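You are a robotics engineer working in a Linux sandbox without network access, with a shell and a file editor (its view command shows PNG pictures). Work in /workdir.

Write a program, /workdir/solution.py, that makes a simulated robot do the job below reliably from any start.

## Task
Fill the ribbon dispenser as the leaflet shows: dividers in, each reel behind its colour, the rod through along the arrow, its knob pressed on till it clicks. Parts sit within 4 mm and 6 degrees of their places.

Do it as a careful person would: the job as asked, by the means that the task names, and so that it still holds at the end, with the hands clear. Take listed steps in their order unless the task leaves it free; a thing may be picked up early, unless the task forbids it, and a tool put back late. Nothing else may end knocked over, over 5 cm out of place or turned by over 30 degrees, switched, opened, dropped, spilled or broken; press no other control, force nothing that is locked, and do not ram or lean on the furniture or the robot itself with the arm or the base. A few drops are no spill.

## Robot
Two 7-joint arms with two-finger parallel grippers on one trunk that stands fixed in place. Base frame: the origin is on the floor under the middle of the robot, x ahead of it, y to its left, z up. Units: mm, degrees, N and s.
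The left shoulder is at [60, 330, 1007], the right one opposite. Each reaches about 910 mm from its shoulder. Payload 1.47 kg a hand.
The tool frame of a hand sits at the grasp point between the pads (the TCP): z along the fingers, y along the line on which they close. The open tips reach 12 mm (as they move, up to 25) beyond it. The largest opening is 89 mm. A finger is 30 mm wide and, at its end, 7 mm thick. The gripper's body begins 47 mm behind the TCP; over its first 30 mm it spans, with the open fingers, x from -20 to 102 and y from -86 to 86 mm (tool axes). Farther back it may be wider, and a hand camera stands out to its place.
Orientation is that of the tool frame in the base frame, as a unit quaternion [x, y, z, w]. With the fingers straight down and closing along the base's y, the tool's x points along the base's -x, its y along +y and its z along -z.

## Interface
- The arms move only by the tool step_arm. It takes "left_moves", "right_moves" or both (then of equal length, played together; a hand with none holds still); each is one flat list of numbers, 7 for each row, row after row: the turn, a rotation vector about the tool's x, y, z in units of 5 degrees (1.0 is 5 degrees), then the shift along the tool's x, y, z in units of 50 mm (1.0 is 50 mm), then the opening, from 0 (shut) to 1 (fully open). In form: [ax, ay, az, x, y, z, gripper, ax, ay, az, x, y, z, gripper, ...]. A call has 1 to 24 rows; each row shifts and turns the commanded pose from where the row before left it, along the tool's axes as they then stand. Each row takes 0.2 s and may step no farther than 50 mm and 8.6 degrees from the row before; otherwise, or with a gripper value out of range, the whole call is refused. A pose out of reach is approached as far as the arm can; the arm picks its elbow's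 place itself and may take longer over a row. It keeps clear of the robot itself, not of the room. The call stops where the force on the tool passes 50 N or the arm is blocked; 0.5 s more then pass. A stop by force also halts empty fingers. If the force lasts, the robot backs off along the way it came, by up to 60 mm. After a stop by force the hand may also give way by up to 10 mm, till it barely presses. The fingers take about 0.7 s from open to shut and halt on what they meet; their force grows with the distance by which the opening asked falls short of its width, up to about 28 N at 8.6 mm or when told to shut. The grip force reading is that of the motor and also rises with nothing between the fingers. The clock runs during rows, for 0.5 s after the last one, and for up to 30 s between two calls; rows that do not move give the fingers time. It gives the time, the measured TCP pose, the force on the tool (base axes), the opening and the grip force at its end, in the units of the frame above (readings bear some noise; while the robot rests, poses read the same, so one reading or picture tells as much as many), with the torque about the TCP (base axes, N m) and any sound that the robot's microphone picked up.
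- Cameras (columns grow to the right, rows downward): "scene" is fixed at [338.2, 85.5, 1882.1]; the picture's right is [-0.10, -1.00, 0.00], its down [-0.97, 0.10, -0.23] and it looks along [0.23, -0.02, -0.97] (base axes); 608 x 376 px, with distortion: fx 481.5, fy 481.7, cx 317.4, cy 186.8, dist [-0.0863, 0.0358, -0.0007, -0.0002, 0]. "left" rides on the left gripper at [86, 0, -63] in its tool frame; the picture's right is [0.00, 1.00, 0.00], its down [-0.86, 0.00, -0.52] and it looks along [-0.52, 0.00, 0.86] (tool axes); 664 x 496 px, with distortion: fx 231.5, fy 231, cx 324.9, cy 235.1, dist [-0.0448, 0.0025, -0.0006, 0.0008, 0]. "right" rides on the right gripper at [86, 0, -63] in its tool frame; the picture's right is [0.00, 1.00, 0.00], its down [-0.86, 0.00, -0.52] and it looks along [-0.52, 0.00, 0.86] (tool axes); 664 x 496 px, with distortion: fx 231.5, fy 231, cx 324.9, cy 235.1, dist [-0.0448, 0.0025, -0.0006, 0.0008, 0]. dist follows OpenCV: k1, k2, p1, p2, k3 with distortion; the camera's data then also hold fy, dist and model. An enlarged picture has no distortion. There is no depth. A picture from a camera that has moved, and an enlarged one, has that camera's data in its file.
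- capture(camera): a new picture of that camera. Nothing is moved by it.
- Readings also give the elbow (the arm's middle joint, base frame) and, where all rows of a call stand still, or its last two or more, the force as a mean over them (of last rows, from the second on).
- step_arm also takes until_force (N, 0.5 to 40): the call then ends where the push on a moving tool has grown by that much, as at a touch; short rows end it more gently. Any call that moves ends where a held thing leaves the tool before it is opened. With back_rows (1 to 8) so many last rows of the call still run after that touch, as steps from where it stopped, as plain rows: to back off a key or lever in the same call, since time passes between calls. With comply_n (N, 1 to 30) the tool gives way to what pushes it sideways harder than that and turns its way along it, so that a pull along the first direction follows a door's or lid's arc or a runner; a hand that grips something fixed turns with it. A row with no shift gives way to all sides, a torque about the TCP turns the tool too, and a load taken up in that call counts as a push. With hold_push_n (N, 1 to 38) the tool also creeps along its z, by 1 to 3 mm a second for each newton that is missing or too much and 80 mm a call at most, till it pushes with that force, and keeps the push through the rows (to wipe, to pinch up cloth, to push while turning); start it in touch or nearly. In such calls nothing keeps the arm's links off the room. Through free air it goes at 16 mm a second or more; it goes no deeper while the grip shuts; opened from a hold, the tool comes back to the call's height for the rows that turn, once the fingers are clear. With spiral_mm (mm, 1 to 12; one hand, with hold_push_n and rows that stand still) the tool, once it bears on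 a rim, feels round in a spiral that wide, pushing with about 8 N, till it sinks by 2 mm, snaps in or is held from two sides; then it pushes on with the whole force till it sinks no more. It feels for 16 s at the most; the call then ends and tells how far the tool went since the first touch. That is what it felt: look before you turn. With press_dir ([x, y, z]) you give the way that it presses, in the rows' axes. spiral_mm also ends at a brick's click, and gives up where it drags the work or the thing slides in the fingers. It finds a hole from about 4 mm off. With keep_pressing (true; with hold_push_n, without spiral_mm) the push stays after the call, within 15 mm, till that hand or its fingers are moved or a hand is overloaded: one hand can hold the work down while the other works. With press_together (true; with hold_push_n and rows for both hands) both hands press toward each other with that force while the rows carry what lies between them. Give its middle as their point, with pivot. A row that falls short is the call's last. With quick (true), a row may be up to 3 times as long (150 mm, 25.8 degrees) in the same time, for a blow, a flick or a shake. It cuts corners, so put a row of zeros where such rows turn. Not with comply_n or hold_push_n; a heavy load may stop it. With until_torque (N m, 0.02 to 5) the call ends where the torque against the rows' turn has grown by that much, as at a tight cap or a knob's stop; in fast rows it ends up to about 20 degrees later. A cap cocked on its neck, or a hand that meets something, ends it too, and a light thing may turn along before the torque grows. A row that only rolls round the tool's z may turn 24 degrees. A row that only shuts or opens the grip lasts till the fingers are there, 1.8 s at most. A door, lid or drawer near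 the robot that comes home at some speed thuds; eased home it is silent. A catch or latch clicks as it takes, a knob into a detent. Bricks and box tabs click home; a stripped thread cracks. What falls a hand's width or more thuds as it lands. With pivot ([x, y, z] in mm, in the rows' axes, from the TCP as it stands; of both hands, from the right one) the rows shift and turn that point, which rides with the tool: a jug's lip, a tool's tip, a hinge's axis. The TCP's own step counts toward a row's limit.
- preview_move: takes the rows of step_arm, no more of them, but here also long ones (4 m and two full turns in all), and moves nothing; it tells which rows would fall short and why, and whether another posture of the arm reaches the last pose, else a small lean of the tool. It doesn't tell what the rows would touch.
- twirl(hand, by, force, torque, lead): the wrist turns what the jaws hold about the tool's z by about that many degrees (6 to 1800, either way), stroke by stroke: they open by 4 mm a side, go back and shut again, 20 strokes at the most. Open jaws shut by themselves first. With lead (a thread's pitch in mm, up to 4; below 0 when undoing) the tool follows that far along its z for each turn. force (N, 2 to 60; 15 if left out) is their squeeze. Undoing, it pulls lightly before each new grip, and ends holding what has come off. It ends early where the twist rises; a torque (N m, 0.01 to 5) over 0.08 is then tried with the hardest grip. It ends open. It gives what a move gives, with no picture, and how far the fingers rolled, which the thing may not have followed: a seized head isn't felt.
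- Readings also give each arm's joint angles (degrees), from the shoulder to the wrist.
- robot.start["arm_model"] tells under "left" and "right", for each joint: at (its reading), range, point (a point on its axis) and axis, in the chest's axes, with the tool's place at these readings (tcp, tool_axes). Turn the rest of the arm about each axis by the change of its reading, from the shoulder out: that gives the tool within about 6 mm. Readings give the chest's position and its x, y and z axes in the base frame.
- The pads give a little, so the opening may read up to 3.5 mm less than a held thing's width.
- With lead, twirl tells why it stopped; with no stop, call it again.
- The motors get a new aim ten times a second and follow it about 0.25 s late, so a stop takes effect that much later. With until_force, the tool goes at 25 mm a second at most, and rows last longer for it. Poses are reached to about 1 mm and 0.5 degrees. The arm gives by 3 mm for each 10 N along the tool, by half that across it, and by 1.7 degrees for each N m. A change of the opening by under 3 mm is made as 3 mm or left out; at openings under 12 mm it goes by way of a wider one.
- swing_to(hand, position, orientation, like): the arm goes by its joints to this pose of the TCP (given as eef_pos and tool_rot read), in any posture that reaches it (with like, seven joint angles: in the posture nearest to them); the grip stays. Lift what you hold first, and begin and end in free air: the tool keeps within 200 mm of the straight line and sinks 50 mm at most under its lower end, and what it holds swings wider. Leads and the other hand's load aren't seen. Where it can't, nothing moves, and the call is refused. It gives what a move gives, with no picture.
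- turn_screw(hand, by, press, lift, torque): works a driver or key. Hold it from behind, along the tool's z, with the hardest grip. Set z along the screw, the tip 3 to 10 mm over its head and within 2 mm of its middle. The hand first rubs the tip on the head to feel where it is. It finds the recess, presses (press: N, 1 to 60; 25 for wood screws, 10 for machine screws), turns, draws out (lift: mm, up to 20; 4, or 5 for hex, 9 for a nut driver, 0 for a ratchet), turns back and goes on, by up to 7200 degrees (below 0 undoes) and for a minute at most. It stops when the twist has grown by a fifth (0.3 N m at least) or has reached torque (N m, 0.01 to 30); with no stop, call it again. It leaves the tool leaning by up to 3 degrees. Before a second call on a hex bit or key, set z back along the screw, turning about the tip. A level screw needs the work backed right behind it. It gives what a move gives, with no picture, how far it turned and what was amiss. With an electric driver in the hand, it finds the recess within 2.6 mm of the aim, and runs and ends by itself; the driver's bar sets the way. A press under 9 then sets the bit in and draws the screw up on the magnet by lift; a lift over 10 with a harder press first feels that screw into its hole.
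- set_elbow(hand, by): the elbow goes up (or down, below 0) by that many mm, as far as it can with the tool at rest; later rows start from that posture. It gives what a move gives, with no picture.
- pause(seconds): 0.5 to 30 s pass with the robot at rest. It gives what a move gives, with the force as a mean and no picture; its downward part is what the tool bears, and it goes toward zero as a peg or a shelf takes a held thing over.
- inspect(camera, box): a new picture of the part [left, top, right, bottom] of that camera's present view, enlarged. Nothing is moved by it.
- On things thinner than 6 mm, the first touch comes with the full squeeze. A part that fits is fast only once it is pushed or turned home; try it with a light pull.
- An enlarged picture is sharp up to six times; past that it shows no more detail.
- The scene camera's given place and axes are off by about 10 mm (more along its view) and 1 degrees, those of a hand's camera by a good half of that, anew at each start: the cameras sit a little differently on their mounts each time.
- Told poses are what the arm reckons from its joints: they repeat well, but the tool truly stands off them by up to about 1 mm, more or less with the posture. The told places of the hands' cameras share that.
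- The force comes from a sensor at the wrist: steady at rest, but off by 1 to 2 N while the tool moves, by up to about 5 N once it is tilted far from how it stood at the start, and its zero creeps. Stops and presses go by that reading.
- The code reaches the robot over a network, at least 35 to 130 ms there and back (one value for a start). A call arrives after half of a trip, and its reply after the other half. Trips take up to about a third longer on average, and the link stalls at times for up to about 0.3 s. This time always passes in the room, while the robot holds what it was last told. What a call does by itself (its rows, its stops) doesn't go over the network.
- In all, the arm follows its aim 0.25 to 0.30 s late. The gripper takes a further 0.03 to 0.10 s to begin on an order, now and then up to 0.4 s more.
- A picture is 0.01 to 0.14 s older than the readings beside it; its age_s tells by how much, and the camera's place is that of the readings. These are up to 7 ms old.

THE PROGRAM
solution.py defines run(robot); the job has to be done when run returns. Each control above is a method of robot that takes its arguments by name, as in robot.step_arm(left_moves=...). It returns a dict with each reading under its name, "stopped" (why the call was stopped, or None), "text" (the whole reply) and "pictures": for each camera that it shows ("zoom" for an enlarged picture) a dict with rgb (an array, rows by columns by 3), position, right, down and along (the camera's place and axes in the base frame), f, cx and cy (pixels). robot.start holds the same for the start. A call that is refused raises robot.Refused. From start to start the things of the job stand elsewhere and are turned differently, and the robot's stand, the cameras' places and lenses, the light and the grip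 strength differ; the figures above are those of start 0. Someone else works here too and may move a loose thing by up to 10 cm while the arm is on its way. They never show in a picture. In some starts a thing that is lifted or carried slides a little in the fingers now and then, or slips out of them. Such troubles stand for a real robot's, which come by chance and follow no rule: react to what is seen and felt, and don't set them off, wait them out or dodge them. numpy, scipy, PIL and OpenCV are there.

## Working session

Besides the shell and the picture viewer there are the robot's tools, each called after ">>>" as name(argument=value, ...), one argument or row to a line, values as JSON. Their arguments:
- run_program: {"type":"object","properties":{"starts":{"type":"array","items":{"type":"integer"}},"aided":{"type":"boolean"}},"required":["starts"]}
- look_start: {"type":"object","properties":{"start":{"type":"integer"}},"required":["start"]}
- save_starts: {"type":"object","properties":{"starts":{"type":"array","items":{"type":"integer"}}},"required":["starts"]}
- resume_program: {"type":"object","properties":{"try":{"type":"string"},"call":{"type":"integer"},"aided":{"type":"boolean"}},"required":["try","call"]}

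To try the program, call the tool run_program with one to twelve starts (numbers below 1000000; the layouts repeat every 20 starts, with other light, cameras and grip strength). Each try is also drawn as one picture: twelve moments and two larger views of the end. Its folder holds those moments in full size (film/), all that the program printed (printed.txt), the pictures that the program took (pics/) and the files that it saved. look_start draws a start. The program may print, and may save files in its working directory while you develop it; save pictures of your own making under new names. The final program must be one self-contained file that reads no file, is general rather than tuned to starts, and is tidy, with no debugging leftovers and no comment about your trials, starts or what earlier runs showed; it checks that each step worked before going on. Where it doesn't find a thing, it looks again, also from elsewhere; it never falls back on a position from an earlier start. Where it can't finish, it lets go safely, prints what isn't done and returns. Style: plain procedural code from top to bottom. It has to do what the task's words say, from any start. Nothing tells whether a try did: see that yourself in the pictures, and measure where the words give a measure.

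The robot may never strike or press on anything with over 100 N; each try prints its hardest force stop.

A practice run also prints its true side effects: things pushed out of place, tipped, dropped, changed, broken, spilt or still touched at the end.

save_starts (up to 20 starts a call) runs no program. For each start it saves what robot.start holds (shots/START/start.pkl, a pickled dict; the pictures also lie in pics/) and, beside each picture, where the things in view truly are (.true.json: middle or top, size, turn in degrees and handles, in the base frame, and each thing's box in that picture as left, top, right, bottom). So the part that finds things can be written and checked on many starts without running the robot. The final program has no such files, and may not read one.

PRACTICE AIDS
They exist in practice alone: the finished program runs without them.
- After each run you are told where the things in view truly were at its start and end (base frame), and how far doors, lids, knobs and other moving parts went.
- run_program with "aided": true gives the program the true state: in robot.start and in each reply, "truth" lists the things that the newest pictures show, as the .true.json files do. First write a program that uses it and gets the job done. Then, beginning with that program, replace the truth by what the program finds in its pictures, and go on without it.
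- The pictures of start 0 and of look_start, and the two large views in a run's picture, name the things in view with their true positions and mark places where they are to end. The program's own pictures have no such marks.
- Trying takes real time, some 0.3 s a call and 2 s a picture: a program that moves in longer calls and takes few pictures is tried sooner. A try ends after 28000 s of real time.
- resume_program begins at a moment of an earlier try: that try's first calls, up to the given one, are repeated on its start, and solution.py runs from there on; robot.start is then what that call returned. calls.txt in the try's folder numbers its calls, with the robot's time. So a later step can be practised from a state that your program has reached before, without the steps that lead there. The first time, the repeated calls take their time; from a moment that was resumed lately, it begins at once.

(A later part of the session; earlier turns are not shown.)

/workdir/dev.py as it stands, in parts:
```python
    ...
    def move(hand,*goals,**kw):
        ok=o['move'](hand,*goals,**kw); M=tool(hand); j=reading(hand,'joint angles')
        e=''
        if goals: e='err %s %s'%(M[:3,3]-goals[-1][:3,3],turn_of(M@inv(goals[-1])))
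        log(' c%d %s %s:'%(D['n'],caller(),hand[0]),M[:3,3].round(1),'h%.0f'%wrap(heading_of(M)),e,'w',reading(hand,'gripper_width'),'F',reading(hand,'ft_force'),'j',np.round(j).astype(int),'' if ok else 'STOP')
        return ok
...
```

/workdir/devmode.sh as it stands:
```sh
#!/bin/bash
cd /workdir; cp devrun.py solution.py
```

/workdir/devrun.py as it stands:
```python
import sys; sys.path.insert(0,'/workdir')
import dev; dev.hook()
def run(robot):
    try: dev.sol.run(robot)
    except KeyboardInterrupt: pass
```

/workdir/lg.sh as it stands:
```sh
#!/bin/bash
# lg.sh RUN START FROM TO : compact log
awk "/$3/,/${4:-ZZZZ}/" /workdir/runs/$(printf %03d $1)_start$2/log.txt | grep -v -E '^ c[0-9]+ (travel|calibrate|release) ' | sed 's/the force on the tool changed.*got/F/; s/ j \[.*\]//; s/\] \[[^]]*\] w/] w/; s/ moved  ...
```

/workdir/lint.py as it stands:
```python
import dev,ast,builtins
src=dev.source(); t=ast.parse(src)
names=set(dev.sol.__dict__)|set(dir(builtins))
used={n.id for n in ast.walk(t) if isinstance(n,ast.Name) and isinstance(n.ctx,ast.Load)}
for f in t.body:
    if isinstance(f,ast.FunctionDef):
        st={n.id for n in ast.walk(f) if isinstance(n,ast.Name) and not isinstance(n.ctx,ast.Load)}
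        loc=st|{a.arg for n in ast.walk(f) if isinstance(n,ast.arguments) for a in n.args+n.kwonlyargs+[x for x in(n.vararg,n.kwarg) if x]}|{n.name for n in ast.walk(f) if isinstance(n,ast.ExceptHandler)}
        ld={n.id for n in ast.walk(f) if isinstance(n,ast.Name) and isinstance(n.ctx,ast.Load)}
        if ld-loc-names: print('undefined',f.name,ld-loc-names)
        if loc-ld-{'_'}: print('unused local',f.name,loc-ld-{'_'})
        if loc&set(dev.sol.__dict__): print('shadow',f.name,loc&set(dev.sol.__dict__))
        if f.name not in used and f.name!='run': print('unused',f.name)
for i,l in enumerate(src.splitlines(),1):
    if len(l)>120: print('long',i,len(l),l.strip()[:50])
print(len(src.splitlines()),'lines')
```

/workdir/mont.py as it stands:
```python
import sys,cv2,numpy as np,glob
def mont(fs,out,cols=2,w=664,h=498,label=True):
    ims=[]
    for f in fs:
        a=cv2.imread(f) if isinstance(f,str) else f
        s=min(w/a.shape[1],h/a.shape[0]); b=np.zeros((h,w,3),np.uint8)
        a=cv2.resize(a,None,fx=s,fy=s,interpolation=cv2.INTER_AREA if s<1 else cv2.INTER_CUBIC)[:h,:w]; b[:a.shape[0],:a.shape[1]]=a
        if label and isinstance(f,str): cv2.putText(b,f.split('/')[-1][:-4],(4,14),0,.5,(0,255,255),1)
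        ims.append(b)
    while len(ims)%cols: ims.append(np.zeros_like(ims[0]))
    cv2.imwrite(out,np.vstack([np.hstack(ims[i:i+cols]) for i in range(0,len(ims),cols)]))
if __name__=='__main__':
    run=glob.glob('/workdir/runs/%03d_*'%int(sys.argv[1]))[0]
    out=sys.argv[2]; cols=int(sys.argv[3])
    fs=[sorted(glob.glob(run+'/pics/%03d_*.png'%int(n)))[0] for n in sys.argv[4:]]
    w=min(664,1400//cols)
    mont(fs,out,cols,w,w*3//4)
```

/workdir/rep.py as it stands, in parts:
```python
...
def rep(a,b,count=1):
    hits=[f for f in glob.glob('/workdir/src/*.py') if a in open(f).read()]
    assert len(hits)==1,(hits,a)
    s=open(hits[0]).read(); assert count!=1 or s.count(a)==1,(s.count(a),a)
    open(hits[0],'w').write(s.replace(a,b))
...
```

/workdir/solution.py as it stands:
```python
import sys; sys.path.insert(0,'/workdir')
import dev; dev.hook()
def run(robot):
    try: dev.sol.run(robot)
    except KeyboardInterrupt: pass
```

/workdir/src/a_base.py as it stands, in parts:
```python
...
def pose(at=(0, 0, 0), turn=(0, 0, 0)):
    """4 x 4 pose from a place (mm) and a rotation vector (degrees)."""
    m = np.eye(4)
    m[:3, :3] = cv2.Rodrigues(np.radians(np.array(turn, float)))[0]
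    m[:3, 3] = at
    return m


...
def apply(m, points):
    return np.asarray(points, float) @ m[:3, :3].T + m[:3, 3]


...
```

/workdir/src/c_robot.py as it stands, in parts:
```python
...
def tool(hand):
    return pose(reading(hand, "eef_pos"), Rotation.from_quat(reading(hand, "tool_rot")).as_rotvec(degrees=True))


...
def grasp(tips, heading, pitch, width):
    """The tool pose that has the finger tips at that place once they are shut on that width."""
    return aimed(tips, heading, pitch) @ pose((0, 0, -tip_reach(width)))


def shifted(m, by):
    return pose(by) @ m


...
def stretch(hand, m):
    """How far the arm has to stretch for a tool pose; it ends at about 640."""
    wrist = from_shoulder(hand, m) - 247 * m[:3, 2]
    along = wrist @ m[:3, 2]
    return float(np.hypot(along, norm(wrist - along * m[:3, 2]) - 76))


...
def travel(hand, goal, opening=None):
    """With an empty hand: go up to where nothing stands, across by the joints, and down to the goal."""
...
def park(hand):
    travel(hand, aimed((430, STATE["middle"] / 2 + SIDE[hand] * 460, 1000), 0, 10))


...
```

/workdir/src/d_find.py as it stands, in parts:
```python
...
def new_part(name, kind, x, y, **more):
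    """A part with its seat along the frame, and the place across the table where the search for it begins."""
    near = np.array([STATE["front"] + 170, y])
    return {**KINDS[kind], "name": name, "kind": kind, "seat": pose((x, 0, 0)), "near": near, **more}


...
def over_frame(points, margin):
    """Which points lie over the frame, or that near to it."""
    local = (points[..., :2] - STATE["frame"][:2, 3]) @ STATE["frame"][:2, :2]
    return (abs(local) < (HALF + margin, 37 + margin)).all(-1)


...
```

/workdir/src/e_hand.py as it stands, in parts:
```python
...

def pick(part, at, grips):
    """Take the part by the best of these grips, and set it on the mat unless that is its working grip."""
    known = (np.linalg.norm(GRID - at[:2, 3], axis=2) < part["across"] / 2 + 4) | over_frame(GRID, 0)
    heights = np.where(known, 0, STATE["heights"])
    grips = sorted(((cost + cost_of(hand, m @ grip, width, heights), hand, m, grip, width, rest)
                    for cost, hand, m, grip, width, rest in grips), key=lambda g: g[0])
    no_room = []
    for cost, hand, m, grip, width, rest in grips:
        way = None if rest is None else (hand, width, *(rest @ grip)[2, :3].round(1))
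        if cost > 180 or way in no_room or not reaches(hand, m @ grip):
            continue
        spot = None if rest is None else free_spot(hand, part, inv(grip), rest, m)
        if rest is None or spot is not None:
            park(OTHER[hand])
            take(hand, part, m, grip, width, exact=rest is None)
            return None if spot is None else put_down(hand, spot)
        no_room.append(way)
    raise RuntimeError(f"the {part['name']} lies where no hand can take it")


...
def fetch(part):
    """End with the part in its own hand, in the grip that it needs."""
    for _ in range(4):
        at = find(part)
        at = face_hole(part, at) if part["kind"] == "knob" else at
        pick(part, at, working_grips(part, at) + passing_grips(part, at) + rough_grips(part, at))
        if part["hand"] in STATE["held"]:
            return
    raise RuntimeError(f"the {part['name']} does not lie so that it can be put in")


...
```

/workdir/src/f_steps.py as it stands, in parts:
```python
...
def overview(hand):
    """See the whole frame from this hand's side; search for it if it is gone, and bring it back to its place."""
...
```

```bash
cd /workdir; cat src/f_steps.py src/z_run.py
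```

```text
# ---------------------------------------------------------------- the steps of the job

def find_frame():
    """Search for the frame; its x stays at the end that it was nearer to."""
    part = new_part("frame", "frame", 0, STATE["frame"][1, 3])
    at = find(part)
    at = at if at[:3, 0] @ STATE["frame"][:3, 0] > 0 else at @ ABOUT
    STATE["frame"], STATE["seated"]["frame"] = pose(at[:3, 3], (0, 0, bearing(at[:3, 0]))), part


def workplace(rod):
    """Where the frame is filled: between the trays, arrow to the right, its line passing beside the rod's forks."""
    room = (STATE["heights"] < 1) | over_frame(GRID, 20)
    band = room[abs(GRID[:, 0, 0] - STATE["front"] - 190) < 110].mean(0) > 0.75
    walls, y = GRID[0, ~band, 1], STATE["frame"][1, 3]
    middle = (walls[walls > y].min() + walls[walls < y].max()) / 2
    places = [pose((rod[0, 3] + x, middle + y, STATE["table"] + AXIS), (0, 0, -90))
              for x in (50, -55) for y in (0, -10, 10)]
    ends = [(KINDS[kind], pose((x, 0, 50))) for kind, x in (("divider", SLOTS[-1]), ("reel", BAYS[0]))]
    return min(places, key=lambda at: max(605, *(stretch(kind["hand"], at @ end @ kind["grip"]) for kind, end in ends)))


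def move_frame(goal):
    """Grip the frame across, lift it just over the trays' rims, bring it to the goal and turn it there."""
    frame, part = STATE["frame"], STATE["seated"]["frame"]
    choices = [(hand, grasp((x, 0, -24), heading, 0, 74)) for x in (0, -25, 25, -50, 50, -75, 75)
               for hand in HANDS for heading in (0, 180)]
    for hand, grip in sorted(choices, key=lambda c: abs(c[1][0, 3]) + stretch(c[0], frame @ c[1]) / 20):
        first, last = twist(hand, frame @ grip), twist(hand, goal @ grip)
        if abs(last - first) < 215 and abs(first) < 170 and all(reaches(hand, m @ grip) for m in (frame, goal)):
            break
    else:
        raise RuntimeError("no hand reaches the frame")
    park(OTHER[hand])
    travel(hand, shifted(frame @ grip, (0, 0, 130)), 89)
    locate_frame(hand)
    frame = STATE["frame"]
    go(hand, shifted(frame @ grip, (0, 0, 50)), rest=1)
    if not move(hand, frame @ grip, step=10, until_force=5) or abs(jaws(hand, 0) - 74) > 3:
        raise RuntimeError("the fingers did not shut on the frame")
    STATE["held"][hand] = (part, inv(grip))
    lifted = shifted(frame, (0, 0, 18))
    steer(hand, lifted, shifted(lifted, (*(goal - frame)[:2, 3], 0)), shifted(goal, (0, 0, 18)), step=16)
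    steer(hand, shifted(aim(hand) @ inv(grip), (0, 0, -19)), step=4, until_force=4)
    frame = tool(hand) @ inv(grip)
    STATE["frame"] = pose((*frame[:2, 3], goal[2, 3]), (0, 0, bearing(frame[:3, 0])))
    release(hand, 15)


def prepare():
    """Read the label and bring the frame to where it is filled. Gives the colours along the arrow."""
    survey()
    rod = find(new_part("rod", "rod", 0, 250))
    find_frame()
    if STATE["frame"][0, 1] < 0:
        STATE["frame"] = STATE["frame"] @ ABOUT
    STATE["workplace"] = workplace(rod)
    STATE["middle"] = STATE["workplace"][1, 3]
    label = read_label()
    if label is None:
        STATE["frame"] = STATE["frame"] @ ABOUT
        move_frame(STATE["workplace"])
        label = read_label()
    if label is None:
        raise RuntimeError("the label can't be read")
    colours, arrow = label
    STATE["table"] = STATE["frame"][2, 3] - AXIS
    if arrow < 0:
        STATE["frame"] = STATE["frame"] @ ABOUT
    return colours[::int(arrow)]


def overview(hand):
    """See the whole frame from this hand's side; search for it if it is gone, and bring it back to its place."""
    for _ in range(5):
        try:
            off = inv(STATE["workplace"]) @ STATE["frame"]
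            if norm(off[:2, 3]) > 30 or abs(off[1, 3]) > 12 or abs(bearing(off[:3, 0])) > 4:
                move_frame(STATE["workplace"])
            park(OTHER[hand])
            travel(hand, viewpoint(STATE["frame"][:3, 3], -90 * SIDE[hand], 25, 270, 18), 89)
            before, view = STATE["frame"], locate_frame(hand)
            if norm((STATE["frame"] - before)[:3, 3]) < 8:
                return view
        except RuntimeError as trouble:
            let_go(trouble)
            find_frame()
    raise RuntimeError("the frame does not stay in its place")


def check(hand, parts):
    """Look at the frame. A part counts as seated once it sits true in its place, and until it is plainly gone.
    A divider or the knob also has to have been felt to go home."""
    view = overview(hand)
    for part in parts:
        seat = STATE["frame"] @ part["seat"]
        at, share = fit([(view, part["shape"])], seat, part["play"], part["colour"], COARSE[1:], assembly(part["name"]))
        off = inv(seat) @ at
        if share > 0.45 and abs(off[0, 3]) < 3.2 and norm(off[1:3, 3]) < 5 and off[0, 0] > np.cos(np.radians(5.5)):
            if part["kind"] in ("reel", "rod") or part.get("home"):
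                STATE["seated"][part["name"]] = part
        elif share < 0.38 and not STATE["threaded"]:
            STATE["seated"].pop(part["name"], None)
            part["home"] = False


def insert_divider(part):
    """The left hand lowers it into its slot while the right one watches how it sits in the fingers."""
    fetch(part)
    carry("left", STATE["frame"] @ part["seat"])
    travel("right", viewpoint(apply(STATE["frame"] @ part["seat"], (0, 0, 20)), 90, 50, 230), 89)
    for shifts in ((0, 0.7, -0.7), (0, 1.2, -1.2)):
        steer("left", STATE["frame"] @ part["seat"] @ pose((0, 0, 28)), step=10, until_force=3)
        views = [locate_frame("left"), look("left", DIVIDER, STATE["frame"] @ part["seat"], 25)]
        STATE["frame"] = fit_frame(views, FINE)[0]
        regard("left", witness("right", DIVIDER, tool("left") @ STATE["held"]["left"][1])[1:])
        seat = STATE["frame"] @ part["seat"]
        for x in shifts:
            steer("left", seat @ pose((x, 0, 20)), step=5, rest=1)
            steer("left", seat @ pose((x, 0, -1)), step=3, until_force=3)
            if (inv(seat) @ tool("left") @ STATE["held"]["left"][1])[2, 3] < 7:
                part["home"] = True
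                return release("left", 16)
    raise RuntimeError(f"the {part['name']} does not go into its slot")


def insert_reel(part):
    """The right hand sets it between the dividers, where the fingers have only a little room."""
    fetch(part)
    carry("right", STATE["frame"] @ part["seat"])
    at, share = fit_frame([look("right", FRAME, STATE["frame"])])
    if share < 0.45 or abs((inv(STATE["frame"]) @ at)[1, 3]) > 3:
        raise RuntimeError("the frame is not where it was")
    seat = STATE["frame"] @ part["seat"]
    for height in (50, 34):
        go("right", seat @ pose((0, 0, height)) @ part["grip"], step=8, until_force=4)
    regard("right")
    slid = (part["grip"] @ STATE["held"]["right"][1])[:3, 3]
    steer("right", seat @ pose((slid[0] - np.clip(slid[0], -1, 1), 0, -1)), step=4, until_force=3)
    if (inv(seat) @ tool("right") @ STATE["held"]["right"][1])[2, 3] > 7:
        raise RuntimeError(f"the {part['name']} does not go down between the dividers")
    release("right", 11)


def rod_line(depth):
    """The rod's pose with its tip so far into the frame."""
    return STATE["frame"] @ pose((depth - HALF - ROD_LENGTH, 0, 0))


def clear_line(knob):
    """Lay the knob aside if it lies where the rod and the hand on it have to pass."""
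    for _ in range(3):
        at = find(knob)
        x, y, _ = apply(inv(STATE["frame"]), at[:3, 3])
        if abs(y) > 42 or not -HALF - ROD_LENGTH - 80 < x < 0:
            return
        pick(knob, at, passing_grips(knob, face_hole(knob, at)))
    raise RuntimeError("the knob stays in the rod's way")


def start_rod(part):
    """The left hand threads the rod most of the way; the right one watches its tip, then that the frame stays put."""
    fetch(part)
    carry("left", rod_line(-25))
    for heights in ((35, 0), (0,), (0,), (0,)):
        for height in heights:
            if not steer("left", shifted(rod_line(-25), (0, 0, height)), step=8, until_force=3):
                raise RuntimeError("the rod met something before the frame")
            views, tip = [], apply(rod_line(-25), (ROD_LENGTH, 0, height))
            for heading, slope in ((65, 15), (50, 45)):
                places = [viewpoint(tip, heading + turn, slope, 240) for turn in (0, 6, 12, 18)]
                travel("right", max(places, key=lambda m: reaches("right", m)), 89)
                views += witness("right", REEL, pose(tip))
            regard("left", views)
        travel("right", viewpoint(STATE["frame"][:3, 3], 90, 35, 290, 18))
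        line, first = rod_line(0), watch_frame(STATE["frame"])
        seen, offset = first, STATE["frame"] @ inv(first)
        steer("left", line @ pose((-6, 0, 0)), step=8)
        for depth in (12, 50, 90, 130, 170, 205):
            there = steer("left", line @ pose((depth, 0, 0)), step=8, until_force=5)
            before, seen = seen, watch_frame(seen)
            if not there or norm((seen - before)[:3, 3]) > 7:
                break
        STATE["frame"] = offset @ seen
        if (inv(rod_line(0)) @ tool("left") @ STATE["held"]["left"][1])[0, 3] > 150:
            STATE["threaded"] = True
            return release("left", 16)
        steer("left", rod_line(-25), step=10)
        STATE["frame"] = offset @ watch_frame(seen)
    raise RuntimeError("the rod does not go through")


def watch_frame(before):
    """The frame as the right camera sees it now; the rod may have pushed or pulled it along."""
    view = look("right", FRAME, before, 40)
    tries = [before @ pose((x, 0, 0)) for x in (0, 8, -8, 16, -16, 24, 32, 40)]
    at, share = best_fit([(view, FRAME)], tries, (4, 4, 1, 0.15, 0.15, 3), "frame", assembly("frame"))
    return at if share > 0.5 else before


def behind_head(depth):
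    """The tool pose at which the shut left fingers just touch the rod's head."""
    return rod_line(depth) @ grasp((-18 - 15, 0, -9), 180, 0, 0)


def insert_rod(part):
    """Thread the rod, then push it home with shut fingers, so that it finds the last hole by itself."""
    if not STATE["threaded"]:
        clear_line(part["knob"])
        start_rod(part)
        overview("left")
    travel("left", shifted(behind_head(135), (0, 0, 50)), 0)
    go("left", behind_head(135), step=10, until_force=4)
    move("left", behind_head(ROD_LENGTH + 0.5), step=8, until_force=6)
    move("left", shifted(aim("left"), (0, 10, 0)), shifted(aim("left"), (0, 10, 70)), step=15)


def press_knob(part):
    """The right hand presses the knob on till it snaps, against the left one behind the rod's head."""
    fetch(part)
    carry("right", STATE["frame"] @ part["seat"] @ pose((24, 0, 0)))
    travel("left", shifted(behind_head(ROD_LENGTH - 8), (0, 0, 50)), 0)
    go("left", behind_head(ROD_LENGTH - 8), behind_head(ROD_LENGTH), step=8)
    steer("right", STATE["frame"] @ part["seat"] @ pose((24, 0, 0)), step=8, until_force=3)
    for _ in range(3):
        locate_frame("right")
        regard("right")
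        seat, STATE["heard"] = STATE["frame"] @ part["seat"], ""
        idle = reading("right", "ft_force")[1]
        steer("right", seat @ pose((18, 0, 0)), step=5, rest=1)
        for gap in range(3, -30, -3):
            steer("right", seat @ pose((gap, 0, 0)), step=2, until_force=25)
            if "snap" in STATE["heard"] or abs(reading("right", "ft_force")[1] - idle) > 26:
                break
        if "snap" in STATE["heard"]:
            part["home"] = True
            move("left", behind_head(ROD_LENGTH - 25), step=4)
            travelled = (inv(seat) @ tool("right") @ STATE["held"]["right"][1])[0, 3]
            STATE["frame"] = STATE["frame"] @ pose((travelled, 0, 0))
            return release("right", 16)
        steer("right", seat @ pose((24, 0, 0)), step=5)
        steer("right", seat @ pose((24, 0, 0)))
    raise RuntimeError("the knob does not click")


def begin(robot):
    STATE.clear()
    STATE.update(robot=robot, reading=dict(robot.start), heard="", table=740.0, front=380, middle=0, seated={}, held={},
                 failed=[], threaded=False, frame=pose((500, 0, 776), (0, 0, -90)),
                 heights=np.full(GRID.shape[:2], 62.0), opening={hand: 1.0 for hand in HANDS},
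                 mount={hand: MOUNT for hand in HANDS}, white={hand: np.ones(3, np.float32) for hand in HANDS})
    STATE.update(aim={hand: tool(hand) for hand in HANDS}, workplace=STATE["frame"])


def persist(step, *arguments):
    """Do a step; after a trouble, let go and begin it anew."""
    for _ in range(6):
        try:
            return step(*arguments)
        except RuntimeError as trouble:
            let_go(trouble)
    raise RuntimeError("too many troubles")


def install(part, parts):
    """Put the part in, and look whether it and those before it sit in their places."""
    steps = {"divider": insert_divider, "reel": insert_reel, "rod": insert_rod, "knob": press_knob}
    try:
        steps[part["kind"]](part)
    except RuntimeError as trouble:
        let_go(trouble)
    persist(check, part["hand"], parts)


def run(robot):
    begin(robot)
    parts, tries = [], []
    try:
        for hand in HANDS:
            park(OTHER[hand])
            persist(calibrate, hand)
        colours = persist(prepare)
        left, right = STATE["middle"] + 260, STATE["middle"] - 270
        parts += [new_part(f"divider {n}", "divider", x, left) for n, x in enumerate(SLOTS[::-1], 1)]
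        parts += [new_part(f"{colour} reel", "reel", x, right, colour=colour) for colour, x in zip(colours, BAYS)]
        knob = new_part("knob", "knob", HALF + 10.5, left)
        parts += [new_part("rod", "rod", -HALF, left, knob=knob), knob]
        persist(overview, "left")
        while missing := [index for index, part in enumerate(parts) if part["name"] not in STATE["seated"]]:
            tries.append(missing[0])
            if tries.count(missing[0]) > 8:
                raise RuntimeError(f"the {parts[missing[0]]['name']} does not go into its place")
            install(parts[missing[0]], parts[:max(tries) + 1])
        print("The dispenser is filled.")
    except RuntimeError as trouble:
        undone = [part["name"] for part in parts if part["name"] not in STATE["seated"]] or ["everything"]
        print(f"Stopped: {trouble}. Not done: {', '.join(undone)}.")
    try:
        let_go()
    except RuntimeError as trouble:
        print(f"The hands are not clear: {trouble}.")
```

```bash
cd /workdir; ls runs | awk -F_ '{print $1}' | sort | uniq -c | tr '\n' ' '; echo; for d in runs/01[0-9]_* runs/020_*; do n=$(grep -c "slipped out" $d/printed.txt 2>/dev/null); i=$(grep -ci "inject" $d/printed.txt 2>/dev/null); echo -n "$(basename $d):$n/$i "; done; echo; cat dev.py | head -150
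```

```text
      1 002       1 003       1 004       1 005       1 006      12 007       1 008       1 009       3 010      10 011       1 012       4 013       8 014      12 015       8 016       8 017       8 018       4 019       6 020 
010_start0:0/0 010_start1:0/0 010_start7:0/0 011_start1:0/0 011_start10:0/0 011_start2:0/0 011_start3:0/0 011_start4:0/0 011_start5:0/0 011_start6:0/0 011_start7:0/0 011_start8:0/0 011_start9:0/0 012_start1:0/0 013_start0:0/0 013_start10:2/0 013_start2:1/0 013_start3:0/0 014_start0:0/0 014_start10:1/0 014_start12:0/0 014_start14:0/0 014_start2:0/0 014_start3:0/0 014_start4:0/0 014_start7:0/0 015_start0:0/0 015_start11:0/0 015_start13:0/0 015_start14:1/0 015_start15:0/0 015_start2:0/0 015_start4:0/0 015_start5:1/0 015_start6:0/0 015_start7:0/0 015_start8:1/0 015_start9:0/0 016_start11:0/0 016_start13:0/0 016_start15:0/0 016_start16:0/0 016_start17:0/0 016_start6:1/0 016_start7:0/0 016_start9:0/0 017_start11:1/0 017_start13:0/0 017_start16:2/0 017_start17:0/0 017_start18:0/0 017_start19:0/0 017_start6:0/0 017_start9:0/0 018_start0:2/2 018_start1:2/2 018_start10:2/2 018_start12:1/1 018_start14:2/2 018_start16:4/2 018_start3:1/1 018_start4:2/2 019_start22:0/0 019_start25:0/0 019_start27:1/0 019_start28:0/0 020_start1:1/2 020_start12:2/2 020_start14:3/2 020_start16:3/2 020_start3:3/2 020_start4:1/2 
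"""development helpers: loads src/*.py into one namespace"""
import glob,pickle,sys,time,types,os,linecache
from mont import mont
def source(): return ''.join(open(f).read() for f in sorted(glob.glob('/workdir/%s/*.py'%os.environ.get('SRC','src'))))
sol=types.ModuleType('sol'); _s=source(); linecache.cache['sol']=(len(_s),None,_s.splitlines(True),'sol'); exec(compile(_s,'sol','exec'),sol.__dict__)
globals().update({k:v for k,v in sol.__dict__.items() if not k.startswith('__')})
np.set_printoptions(precision=2,suppress=True,linewidth=200)
def overlay(v,items,scale=1):
    a=np.clip(v['rgb'],0,255).astype(np.uint8)[...,::-1].copy()
    if scale!=1: a=cv2.resize(a,None,fx=scale,fy=scale,interpolation=cv2.INTER_CUBIC)
    for s,M,*o in items:
        P,u,n,out=sol.seen_edges(v,s,M,list(o[0] if o else [])+list(v.get('hidden by',[])))
        for p,m,k in zip(u,n,out):
            t=m[::-1]*[1,-1]*1.5; p=(p+.5)*scale-.5
            cv2.line(a,tuple(((p-t)*16).astype(int)),tuple(((p+t)*16).astype(int)),(255,0,255) if k else (255,255,0),1,cv2.LINE_AA,4)
    return a
def fmt(M): return '[%.1f %.1f %.1f|%.1f %.1f %.1f]'%(*M[:3,3],*Rotation.from_matrix(M[:3,:3]).as_euler('xyz',degrees=True))
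def fmte(M): return '[%.2f %.2f %.2f|%.2f %.2f %.2f]'%(*M[:3,3],*turn_of(M))
D={'n':0,'fit':0,'truth':[],'f':None,'views':{}}
def log(*a):
    if D['f'] is None: D['f']=open('log.txt','w',buffering=1); print(os.getcwd(),file=D['f'])
    print(*a,file=D['f'])
def name_of(s): return next((k for k in('FRAME','DIVIDER','REEL','ROD','KNOB') if getattr(sol,k) is s),'shape')
def caller():
    return next(sys._getframe(k).f_code.co_name for k in range(3,9) if sys._getframe(k).f_code.co_name not in('go','steer','f','jaws','move'))
def hook():
    import warnings; warnings.simplefilter('ignore'); cv2.setNumThreads(1)
    o=dict(sol.__dict__); os.makedirs('ov',exist_ok=True)
    import json,random
    INJ=json.load(open('/workdir/inject.json')) if os.path.exists('/workdir/inject.json') else {}
    def inject(kw):
        st=[f.f_code.co_name for f,_ in __import__('traceback').walk_stack(None)]
        hand=next(k[:-6] for k in kw if k.endswith('_moves'))
        if 'carry' not in st or hand not in sol.STATE['held'] or 'let_go' in st: return False
        if 'rng' not in D: D['rng']=random.Random(str(sol.STATE['robot'].start['right_eef_pos'])+str(INJ.get('seed'))); D['drops']={}
        kind=sol.STATE['held'][hand][0]['kind']; rows=np.reshape(kw[hand+'_moves'],(-1,7)); R=D['rng']
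        if D['drops'].get(kind,0)>=INJ.get('max',1) or R.random()>INJ.get(kind,0)*(INJ.get('lift',1) if 'lift' in st else INJ.get('carry',1)): return False
        k=len(rows) if 'lift' in st or R.random()<INJ.get('end',.5) else R.randint(2,len(rows)); D['drops'][kind]=D['drops'].get(kind,0)+1
        w=min((reading(hand,'gripper_width')+R.uniform(9,14))/89,1)
        o['call']('step_arm',**{hand+'_moves':rows[:k].ravel().tolist()}); D['n']+=1
        kw[hand+'_moves']=[0,0,0,0,0,0,w]*3+[0]*21; log('INJECT',kind,'lift' if 'lift' in st else 'carry',D['n']+1); print('(injected drop: %s)'%kind); return True
    def call(name,**kw):
        hit=name=='step_arm' and INJ and inject(kw)
        r=o['call'](name,**kw); D['n']+=1
        if hit: r['stopped']='injected'
        if r.get('truth') is not None and r.get('pictures'): 
            D['truth']=r['truth']; K=D.setdefault('known',[])
            for t in r['truth']:
                same=[k for k in K if k[0]==t['name']]; c=np.array(t['centre']); row=[t['name'],c,t.get('yaw'),t.get('tilt')]
                k=min(same,key=lambda k:norm(k[1]-c)) if same else None
                if k is None or norm(k[1]-c)>4:
                    if k is not None and 'divider' not in t['name']: K[:]=[u for u in K if u is not k]
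                    K.append(row); log('   TRUE',D['n'],t['name'],t['centre'],t.get('yaw'),t.get('tilt'),'new' if k is None else 'was %s'%k[1])
        if r.get('stopped') or 'sound' in r.get('text','').lower() or 'heard' in r.get('text','').lower(): log('   ! call',D['n'],r.get('stopped'),[l for l in r['text'].splitlines() if 'sound' in l.lower() or 'heard' in l.lower()])
        return r
    def move(hand,*goals,**kw):
        ok=o['move'](hand,*goals,**kw); M=tool(hand); j=reading(hand,'joint angles')
        e=''
        if goals: e='err %s %s'%(M[:3,3]-goals[-1][:3,3],turn_of(M@inv(goals[-1])))
        log(' c%d %s %s:'%(D['n'],caller(),hand[0]),M[:3,3].round(1),'h%.0f'%wrap(heading_of(M)),e,'w',reading(hand,'gripper_width'),'F',reading(hand,'ft_force'),'j',np.round(j).astype(int),'' if ok else 'STOP')
        return ok
    def look(hand,*a,**kw):
        v=o['look'](hand,*a,**kw); v['n']=D['n']; v['truth']=D['truth']; v['hand']=hand
        pickle.dump({**v,'rgb':cv2.imencode('.png',np.clip(v['rgb'],0,255).round().astype(np.uint8))[1],'hsv':None,'over frame':None,'tints':{},'state':{k:STATE.get(k) for k in('front','back','wall','table','frame','middle','workplace')},'seated':[(p['name'],p['kind'],p['seat']) for p in STATE['seated'].values()],'tool':tool(hand),'w':reading(hand,'gripper_width')},open('ov/%03d.pkl'%D['n'],'wb'))
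        return v
    def fit(sights,at,freedom,colour,spreads,others=()):
        M,q=o['fit'](sights,at,freedom,colour,spreads,others); who=sys._getframe(1).f_code.co_name
        who=sys._getframe(2).f_code.co_name if who in('<genexpr>','fit_frame') else who
        if who in('best_fit','recognise','judge'): return M,q
        if who=='check': D.setdefault('chk',[]).append('%.2f/%.1f'%(q,norm((inv(at)@M)[:3,3]))); return M,q
        return report(who,sights,at,colour,others,M,q)
    def best_fit(sights,guesses,freedom,colour,others=()):
        M,q=o['best_fit'](sights,guesses,freedom,colour,others); return report(sys._getframe(1).f_code.co_name,sights,guesses[0],colour,others,M,q)
    def recognise(views,part,poses):
        M,q=o['recognise'](views,part,poses); return report('recognise',[(v,part['shape']) for v in views],poses[0],part['colour'],sol.assembly(part['name']),M,q)
    def report(who,sights,at,colour,others,M,q):
        D['fit']+=1; nm=name_of(sights[0][1])
        key={'FRAME':'frame','DIVIDER':'divider','REEL':colour+' satin','ROD':'ribbon rod','KNOB':'knob'}.get(nm,'?')
        c=apply(M,[(0,0,-8) if nm=='FRAME' else (0,0,-3) if nm=='DIVIDER' else (118.5,0,0) if nm=='ROD' else (0,0,0)])[0]
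        T=sorted([t for t in sights[-1][0].get('truth') or [] if key in t['name']],key=lambda t:norm(t['centre']-c))
        log(' fit%d %s %s pics %s q%.2f'%(D['fit'],who,nm,[v['n'] for v,_ in sights],q),fmt(M),'moved',fmte(inv(at)@M),('vs truth %s yaw %s tilt %s'%((c-T[0]['centre']).round(1),T[0].get('yaw'),T[0].get('tilt'))) if T else '')
        for v,s in sights: cv2.imwrite('ov/f%03d_%03d.jpg'%(D['fit'],v['n']),overlay(v,[(s,M,others)]))
        return M,q
    sol.call,sol.move,sol.look,sol.fit,sol.best_fit,sol.recognise=call,move,look,fit,best_fit,recognise
    def loud(*a): print(*a); log('PRINT',*a)
    sol.print=loud
    def traced(n):
        def f(*a,**k):
            if n==INJ.get('stop'): print('(dev stop)'); raise KeyboardInterrupt
            log('>>',n,*[x['name'] if isinstance(x,dict) and 'name' in x else x for x in a if isinstance(x,(str,dict))]); r=o[n](*a,**k)
            if n=='read_label': log('<<',n,r)
            if n=='check': log('<< check',len(STATE['seated'])-1,*D.pop('chk',[]))
            if n=='survey': log('<<',[(k,round(STATE[k])) for k in('front','back','wall')])
            if n in('workplace','free_spot','find','face_hole'): log('<<',n,None if r is None else fmt(r))
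            return r
        return f
    for n in('survey','find','read_label','workplace','move_frame','check','insert_divider','insert_reel','insert_rod','clear_line','take','free_spot','put_down','let_go','face_hole','start_rod','press_knob'): setattr(sol,n,traced(n))
    globals().update(call=call,move=move,look=look,fit=fit)
def loadview(run,n):
    v=pickle.load(open('%s/ov/%03d.pkl'%(run,n),'rb')); v['rgb']=cv2.imdecode(v['rgb'],1).astype(np.float32)
    v['hsv']=cv2.cvtColor(cv2.GaussianBlur(v['rgb'],(0,0),.9)/255,cv2.COLOR_RGB2HSV); v['size']=np.array(v['rgb'].shape[1::-1])
    v['over frame']=sol.silhouette(v,sol.FRAME,v['state']['frame'],0,v['size'])>0; return v
```

```bash
cd /workdir; for d in runs/013_start10 runs/013_start2 runs/014_start10 runs/015_start14 runs/015_start5 runs/015_start8 runs/016_start6 runs/017_start11 runs/017_start16 runs/019_start27; do echo "== $d"; grep -h "Trouble\|Stopped\|filled" $d/printed.txt | head -8; f=$d/log.txt; [ -f $f ] && grep -B2 "slipped out" $f | cut -c1-200 | head -9; done
```

```text
== runs/013_start10
Trouble: the divider 1 slipped out.
Trouble: the divider 5 slipped out.
Trouble: the knob did not get to its place.
Trouble: the knob is not to be found.
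Trouble: the knob is not to be found.
Trouble: the knob is not to be found.
Trouble: the knob is not to be found.
Trouble: the knob is not to be found.
   ! call 86 stopped in row 6 (left hand): the held thing left the tool; the commanded pose is now the measured one []
 c86 carry l: [567.1 285.6 854.1] h-1 err [ 29.55 330.67  -0.22] [-0.5  -0.07 -0.33] w 0.0 F [-1.0, 0.3, 0.2] j [  5   8   0 132  -2  24   6] STOP
PRINT Trouble: the divider 1 slipped out.
--
   ! call 229 stopped in row 6 (left hand): the held thing left the tool; the commanded pose is now the measured one []
 c229 carry l: [571.7 429.  854.2] h-0 err [ 34.44 322.34   0.14] [ 0.08 -0.16 -0.06] w 0.0 F [-0.7, 0.8, -0.7] j [-12  10   0 130   7  25 -18] STOP
PRINT Trouble: the divider 5 slipped out.
== runs/013_start2
Trouble: the frame slipped out.
Trouble: the divider 1 does not sit in the fingers as it should.
Trouble: the divider 1 does not sit in the fingers as it should.
Trouble: the divider 1 does not sit in the fingers as it should.
Trouble: the divider 1 does not sit in the fingers as it should.
Trouble: the divider 1 does not sit in the fingers as it should.
Trouble: the divider 1 is not to be found.
Trouble: the divider 1 is not to be found.
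   ! call 62 stopped in row 6 (left hand): the held thing left the tool; the commanded pose is now the measured one []
 c62 move_frame l: [545.   25.6 786.7] h-5 err [ 0.29 -0.4   0.31] [-0.27 -0.27 84.84] w 9.5 F [0.0, -1.0, 0.9] j [ 31  33   1 103  -1  44  28] STOP
PRINT Trouble: the frame slipped out.
== runs/014_start10
Trouble: the divider 5 slipped out.
Trouble: the orange reel does not sit in the fingers as it should.
Trouble: the orange reel does not sit in the fingers as it should.
Trouble: the orange reel does not sit in the fingers as it should.
Trouble: the orange reel does not sit in the fingers as it should.
Trouble: the orange reel does not sit in the fingers as it should.
Trouble: the orange reel does not sit in the fingers as it should.
Stopped: the orange reel does not go into its place. Not done: rod, knob.
   ! call 218 stopped in row 6 (left hand): the held thing left the tool; the commanded pose is now the measured one []
 c218 carry l: [574.3 233.  853.8] h-1 err [ 37.62 124.48  -0.57] [-0.76  0.05 -1.37] w 0.0 F [-0.7, 0.2, -0.5] j [ 11  11   0 129  -4  25  14] STOP
PRINT Trouble: the divider 5 slipped out.
== runs/015_start14
Trouble: the divider 2 slipped out.
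Trouble: the divider 2 lies where no hand can take it.
Trouble: the divider 2 lies where no hand can take it.
Trouble: the divider 2 does not sit in the fingers as it should.
Trouble: the divider 5 is not where it was.
Trouble: the divider 5 is not where it was.
Trouble: the fingers met something beside the divider 5.
Trouble: the divider 5 lies where no hand can take it.
 c122 carry l: [581.3  -9.7 853.2] h-0 err [-0.67  0.03 -0.17] [ 0.03 -0.07 -0.19] w 0.0 F [0.3, -0.2, -0.3] j [ 36  28  -1 102 -13  38  44] STOP
>> let_go
PRINT Trouble: the divider 2 slipped out.
== runs/015_start5
Trouble: the fingers did not shut on the frame.
Trouble: the frame slipped out.
The dispenser is filled.
 c78 move_frame r: [ 494.  -115.1  787.1] h7 err [ 0.42 -1.1   0.71] [  0.44   0.09 -82.55] w 9.4 F [-0.4, 0.6, -0.3] j [ 24  19   2 126  -1  35  19] STOP
>> let_go
PRINT Trouble: the frame slipped out.
== runs/015_start8
Trouble: the divider 1 slipped out.
The dispenser is filled.
 c84 carry l: [675.3 171.7 852.9] h-0 err [142.28 312.66   0.44] [-0.01 -0.06 -0.43] w 0.0 F [-0.1, 0.5, 0.0] j [ 16  29  -1 101  -6  35  20] STOP
>> let_go
PRINT Trouble: the divider 1 slipped out.
== runs/016_start6
Trouble: the divider 1 slipped out.
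Trouble: the rod is not where it was.
Trouble: the rod does not go through.
Trouble: the divider 4 is not where it was.
Trouble: the divider 3 is not where it was.
Trouble: the left hand was stopped, or lost what it held.
Trouble: the divider 3 is not where it was.
Trouble: the divider 3 is not where it was.
 c98 carry l: [628.9 259.5 853.2] h0 err [ 40.99 359.12   0.01] [ 0.01  0.08 -0.15] w 0.0 F [-0.1, -0.1, 0.2] j [  8  19   0 118  -4  29  12] STOP
>> let_go
PRINT Trouble: the divider 1 slipped out.
== runs/017_start11
Trouble: the divider 2 slipped out.
Trouble: the fingers did not shut on the divider 3.
The dispenser is filled.
 c144 carry l: [630.7 180.9 851.8] h-0 err [-0.58 -0.22 -0.61] [-0.18  0.02 -0.03] w 0.0 F [0.2, 0.0, 0.3] j [ 15  22   0 113  -8  31  22] STOP
>> let_go
PRINT Trouble: the divider 2 slipped out.
== runs/017_start16
Trouble: the divider 2 slipped out.
Trouble: the divider 2 slipped out.
Trouble: the divider 2 does not go into its slot.
Trouble: the fingers did not shut on the divider 2.
Trouble: the fingers did not shut on the divider 2.
Trouble: the fingers met something beside the divider 2.
Trouble: the fingers met something beside the divider 2.
Trouble: the fingers met something beside the divider 2.
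 c154 carry l: [ 585.4 -105.5  854. ] h-0 err [0.91 0.35 0.54] [-0.35  0.14  0.07] w 0.0 F [0.4, 0.2, -0.1] j [ 44  40  -2  82 -11  47  49] STOP
>> let_go
PRINT Trouble: the divider 2 slipped out.
--
 c184 carry l: [731.3 182.7 854. ] h0 err [ 0.13 -0.03  1.19] [ 0.03 -0.13 -0.06] w 0.0 F [0.0, 0.1, -0.4] j [13 39  0 85 -6 41 17] STOP
>> let_go
PRINT Trouble: the divider 2 slipped out.
== runs/019_start27
Trouble: the knob slipped out.
The dispenser is filled.
```

```bash
cd /workdir; cat > t35.py <<'E'
import glob,re,numpy as np
for fn in('insert_divider','insert_reel'):
    Z=[]
    for f in sorted(glob.glob('runs/01[5-8]_*/log.txt')+glob.glob('runs/020_*/log.txt')):
        L=open(f).read().splitlines()
        for i,l in enumerate(L):
            if re.match(r' c\d+ release',l) and re.match(r' c\d+ %s'%fn,L[i-1]):
                m=re.search(r'err \[(.*?)\]',L[i-1]); z=float(m.group(1).split()[2])-1; Z.append((z,f[5:-8],L[i-1].split()[0]))
    z=np.array([a[0] for a in Z]); print(fn,len(z),np.percentile(z,[0,1,10,50,90,99,100]).round(1)); print(sorted(Z)[-8:])
E
python t35.py; cat lg2.sh; cat t21.py | head -40
```

```text
insert_divider 163 [-0.8 -0.5 -0.2  0.1  0.4  0.7  4. ]
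[(0.51, '015_start5', 'c126'), (0.51, '017_start19', 'c102'), (0.5800000000000001, '015_start14', 'c247'), (0.6299999999999999, '015_start0', 'c199'), (0.6499999999999999, '015_start7', 'c128'), (0.72, '020_start3', 'c341'), (0.76, '016_start16', 'c262'), (4.0, '020_start1', 'c310')]
insert_reel 102 [-1.  -0.8 -0.4  0.2  0.8  1.7  1.8]
[(0.8799999999999999, '015_start2', 'c427'), (1.19, '017_start18', 'c291'), (1.2599999999999998, '017_start19', 'c292'), (1.33, '015_start5', 'c333'), (1.38, '015_start7', 'c270'), (1.4, '016_start7', 'c281'), (1.6800000000000002, '015_start7', 'c247'), (1.7999999999999998, '017_start11', 'c387')]
#!/bin/bash
# terse log: lg2.sh RUN START FROM TO
W=400 /workdir/lg.sh "$@" | grep -v -E ' judge |witness FRAME|insert_divider FRAME|^ c[0-9]+ find|^>> let_go|^>> find|^>> free_spot' | sed -E 's/ err \[[^]]*\]//; s/; the commanded.*//; s/ pics / /; s/ yaw / y/; s/ tilt / t/; s/ribbon //; s/DIVIDER/DIV/; s/\.0\b//g' | awk '/locate_frame/ && !/q0.[0-7]/{next} {print}' | cut -c1-${W:-130}
# offline: which grip is chosen for parts lying about
from treach import *
import time,sys
def scene(s):
    T=setup(s); rod=T['ribbon rod']['centre']; reels=[t['centre'] for n,t in T.items() if 'satin' in n]
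    ry=max(r[1] for r in reels) if reels else rod[1]-520
    a,b=rod[1]-145,ry+55
    X,Y=GRID[...,0],GRID[...,1]
    S.update(front=rod[0]-154,back=rod[0]+200,wall=rod[1]+360)
    mat=(X>rod[0]-140)&(X<rod[0]+200)&(Y<rod[1]+360)&(Y>b-260)&~((X>rod[0]-80)&(X<rod[0]+160)&((Y>a)&(Y<a+290)|(Y<b)))
    S['heights']=np.where(mat,0,3.)
    S['frame']=pose((rod[0],(a+b)/2,776),(0,0,-90)); F=S['workplace']=S['frame']=sol.workplace(pose(rod))
    S['heights'][sol.over_frame(GRID,0)]=29; S['heights'][~mat&(cv2.dilate(np.uint8(mat),np.ones((5,5),np.uint8))>0)&(Y>a-10)]=29
    return rod,F
got=[]
sol.park=lambda h:0; sol.take=lambda h,p,m,g,w:got.append((h,m,g,w)); sol.put_down=lambda h,sp:got.append(sp)
def chain(k,at):
    out=[]
    for i in range(4):
        got.clear()
        try: sol.pick(k,at,sol.working_grips(k,at)+sol.passing_grips(k,at))
        except RuntimeError: return out+['NONE']
        h,m,g,w=got[0]; s='%s%d/%d'%(h[0],w,lean_of(-(m@g)[:3,2]))
        if len(got)==1: return out+['ok']
        at=got[1]; out.append(s+'>%d'%lean_of(-(at@g)[:3,2])+'UFS'[int(np.argmax(abs(at[2,[2,0,1]])))])
    return out+['LOOP']
if __name__=='__main__':
  for s in (5,7,14,16,4):
    rod,F=scene(s); t=time.time(); print('layout',s)
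    for kind in('divider','reel','knob'):
        k=sol.new_part(kind,kind,0,0); row=[]
        for turn in {'divider':((0,90,0),(0,-90,0),(90,0,0),(180,0,0),(0,35,0),(0,60,0)),'reel':((0,90,0),(0,30,0),(0,60,0)),'knob':((0,90,0),)}[kind]:
            for where in((F[0,3]+20,F[1,3]+30,10),(rod[0]+60,rod[1] if kind!='reel' else F[1,3]-280,5)):
                m=pose(turn=(0,0,-80))@pose(turn=turn); at=shifted(m,(*where[:2],740+where[2]-lowest(k['shape'],m)))
                if where[2]==10: at[0,3]=F[0,3]
                row.append(','.join(chain(k,at)))
        print(' ',kind,' | '.join(row))
    print('  %.0fs'%(time.time()-t))
```

```bash
cd /workdir; cat rep.py; python - <<'E'
from rep import *
rep('''(inv(seat) @ tool("left") @ STATE["held"]["left"][1])[2, 3] < 7:''','''(inv(seat) @ tool("left") @ STATE["held"]["left"][1])[2, 3] < 2.8:''')
rep('''(inv(seat) @ tool("right") @ STATE["held"]["right"][1])[2, 3] > 7:''','''(inv(seat) @ tool("right") @ STATE["held"]["right"][1])[2, 3] > 5:''')
rep('''def pick(part, at, grips):
    """Take the part by the best of these grips, and set it on the mat unless that is its working grip."""
''','''def nudge(at):
    """Press the shut fingers on a divider that lies tightly in the frame, and drag it away from what it lies against."""
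    x = apply(inv(STATE["frame"]), at[:3, 3])[0]
    walls = [-HALF + 6, HALF - 6] + [p["seat"][0, 3] for p in STATE["seated"].values() if p["kind"] == "divider"]
    wall = min(walls, key=lambda w: abs(w - x))
    away = np.sign(x - wall)
    start = STATE["frame"] @ grasp((wall + away * max(abs(x - wall), 19), 0, -26), 90, 0, 0)
    hand = min(HANDS, key=lambda h: stretch(h, start))
    park(OTHER[hand])
    travel(hand, shifted(start, (0, 0, 55)), 0)
    move(hand, start, step=8, until_force=3)
    move(hand, shifted(aim(hand), 20 * away * STATE["frame"][:3, 0]), step=2, hold_push_n=3)
    move(hand, shifted(aim(hand), (0, 0, 70)), step=15, rest=0)
    overview(hand)


def pick(part, at, grips):
    """Take the part by the best of these grips, and set it on the mat unless that is its working grip.
    A divider in the frame that only awkward grips fit is nudged instead."""
''')
rep('''        way = None if rest is None else (hand, width, *(rest @ grip)[2, :3].round(1))
''','''        if part["kind"] == "divider" and over_frame(at[:3, 3], -10) and cost > 65 + 30 * part["nudges"]:
            part["nudges"] += 1
            return nudge(at)
        way = None if rest is None else (hand, width, *(rest @ grip)[2, :3].round(1))
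''')
rep('''"seat": pose((x, 0, 0)), "near": near, **more}''','''"seat": pose((x, 0, 0)), "near": near, "nudges": 0, **more}''')
rep('''    """End with the part in its own hand, in the grip that it needs."""
    for _ in range(4):''','''    """End with the part in its own hand, in the grip that it needs."""
    for _ in range(5):''')
E
python lint.py; sed -i "s/'face_hole','start_rod'/'face_hole','nudge','start_rod'/" dev.py; ./lg2.sh 020 1 1 2000 | grep -n "INJECT\|PRINT\|>> take\|<< check" | head -50; head -30 runs/020_start1/calls.txt | tail -3
```

```text
import glob,re
def rep(a,b,count=1):
    hits=[f for f in glob.glob('/workdir/src/*.py') if a in open(f).read()]
    assert len(hits)==1,(hits,a)
    s=open(hits[0]).read(); assert count!=1 or s.count(a)==1,(s.count(a),a)
    open(hits[0],'w').write(s.replace(a,b))
def fn(name,new):
    """replace a whole function ('' deletes it)"""
    for f in glob.glob('/workdir/src/*.py'):
        s=open(f).read(); m=re.search(r'^def %s\(.*?(?=^\S|\Z)'%name,s,re.S|re.M)
        if m:
            tail=re.search(r'\n*\Z',m.group(0)).group(0)
            open(f,'w').write(s[:m.start()]+(new.strip('\n')+tail if new else '')+s[m.end():]); return
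    raise KeyError(name)
long 1055 121 """Press the shut fingers on a divider that lies t
1529 lines
28 32.2 s step_arm
29 34.5 s swing_to
30 36.7 s step_armawk: fatal: cannot open file `/workdir/runs/016_start1/log.txt' for reading: No such file or directory
```

```bash
cd /workdir; python - <<'E'
from rep import *
rep('''"""Press the shut fingers on a divider that lies tightly in the frame, and drag it away from what it lies against."""''','''"""Press the shut fingers on a divider that lies tightly in the frame, and drag it to where there is room."""''')
E
python lint.py; cat lg.sh; echo '{"seed":1,"divider":0.4,"lift":0,"carry":1,"end":0.8,"max":2,"stop":"insert_reel"}' > inject.json; ./devmode.sh
```

```text
1529 lines
#!/bin/bash
# lg.sh RUN START FROM TO : compact log
awk "/$3/,/${4:-ZZZZ}/" /workdir/runs/$(printf %03d $1)_start$2/log.txt | grep -v -E '^ c[0-9]+ (travel|calibrate|release) ' | sed 's/the force on the tool changed.*got/F/; s/ j \[.*\]//; s/\] \[[^]]*\] w/] w/; s/ moved \[[^]]*\]//; s/ vs truth/ vs/; s/  */ /g' | cut -c1-${W:-170}
```

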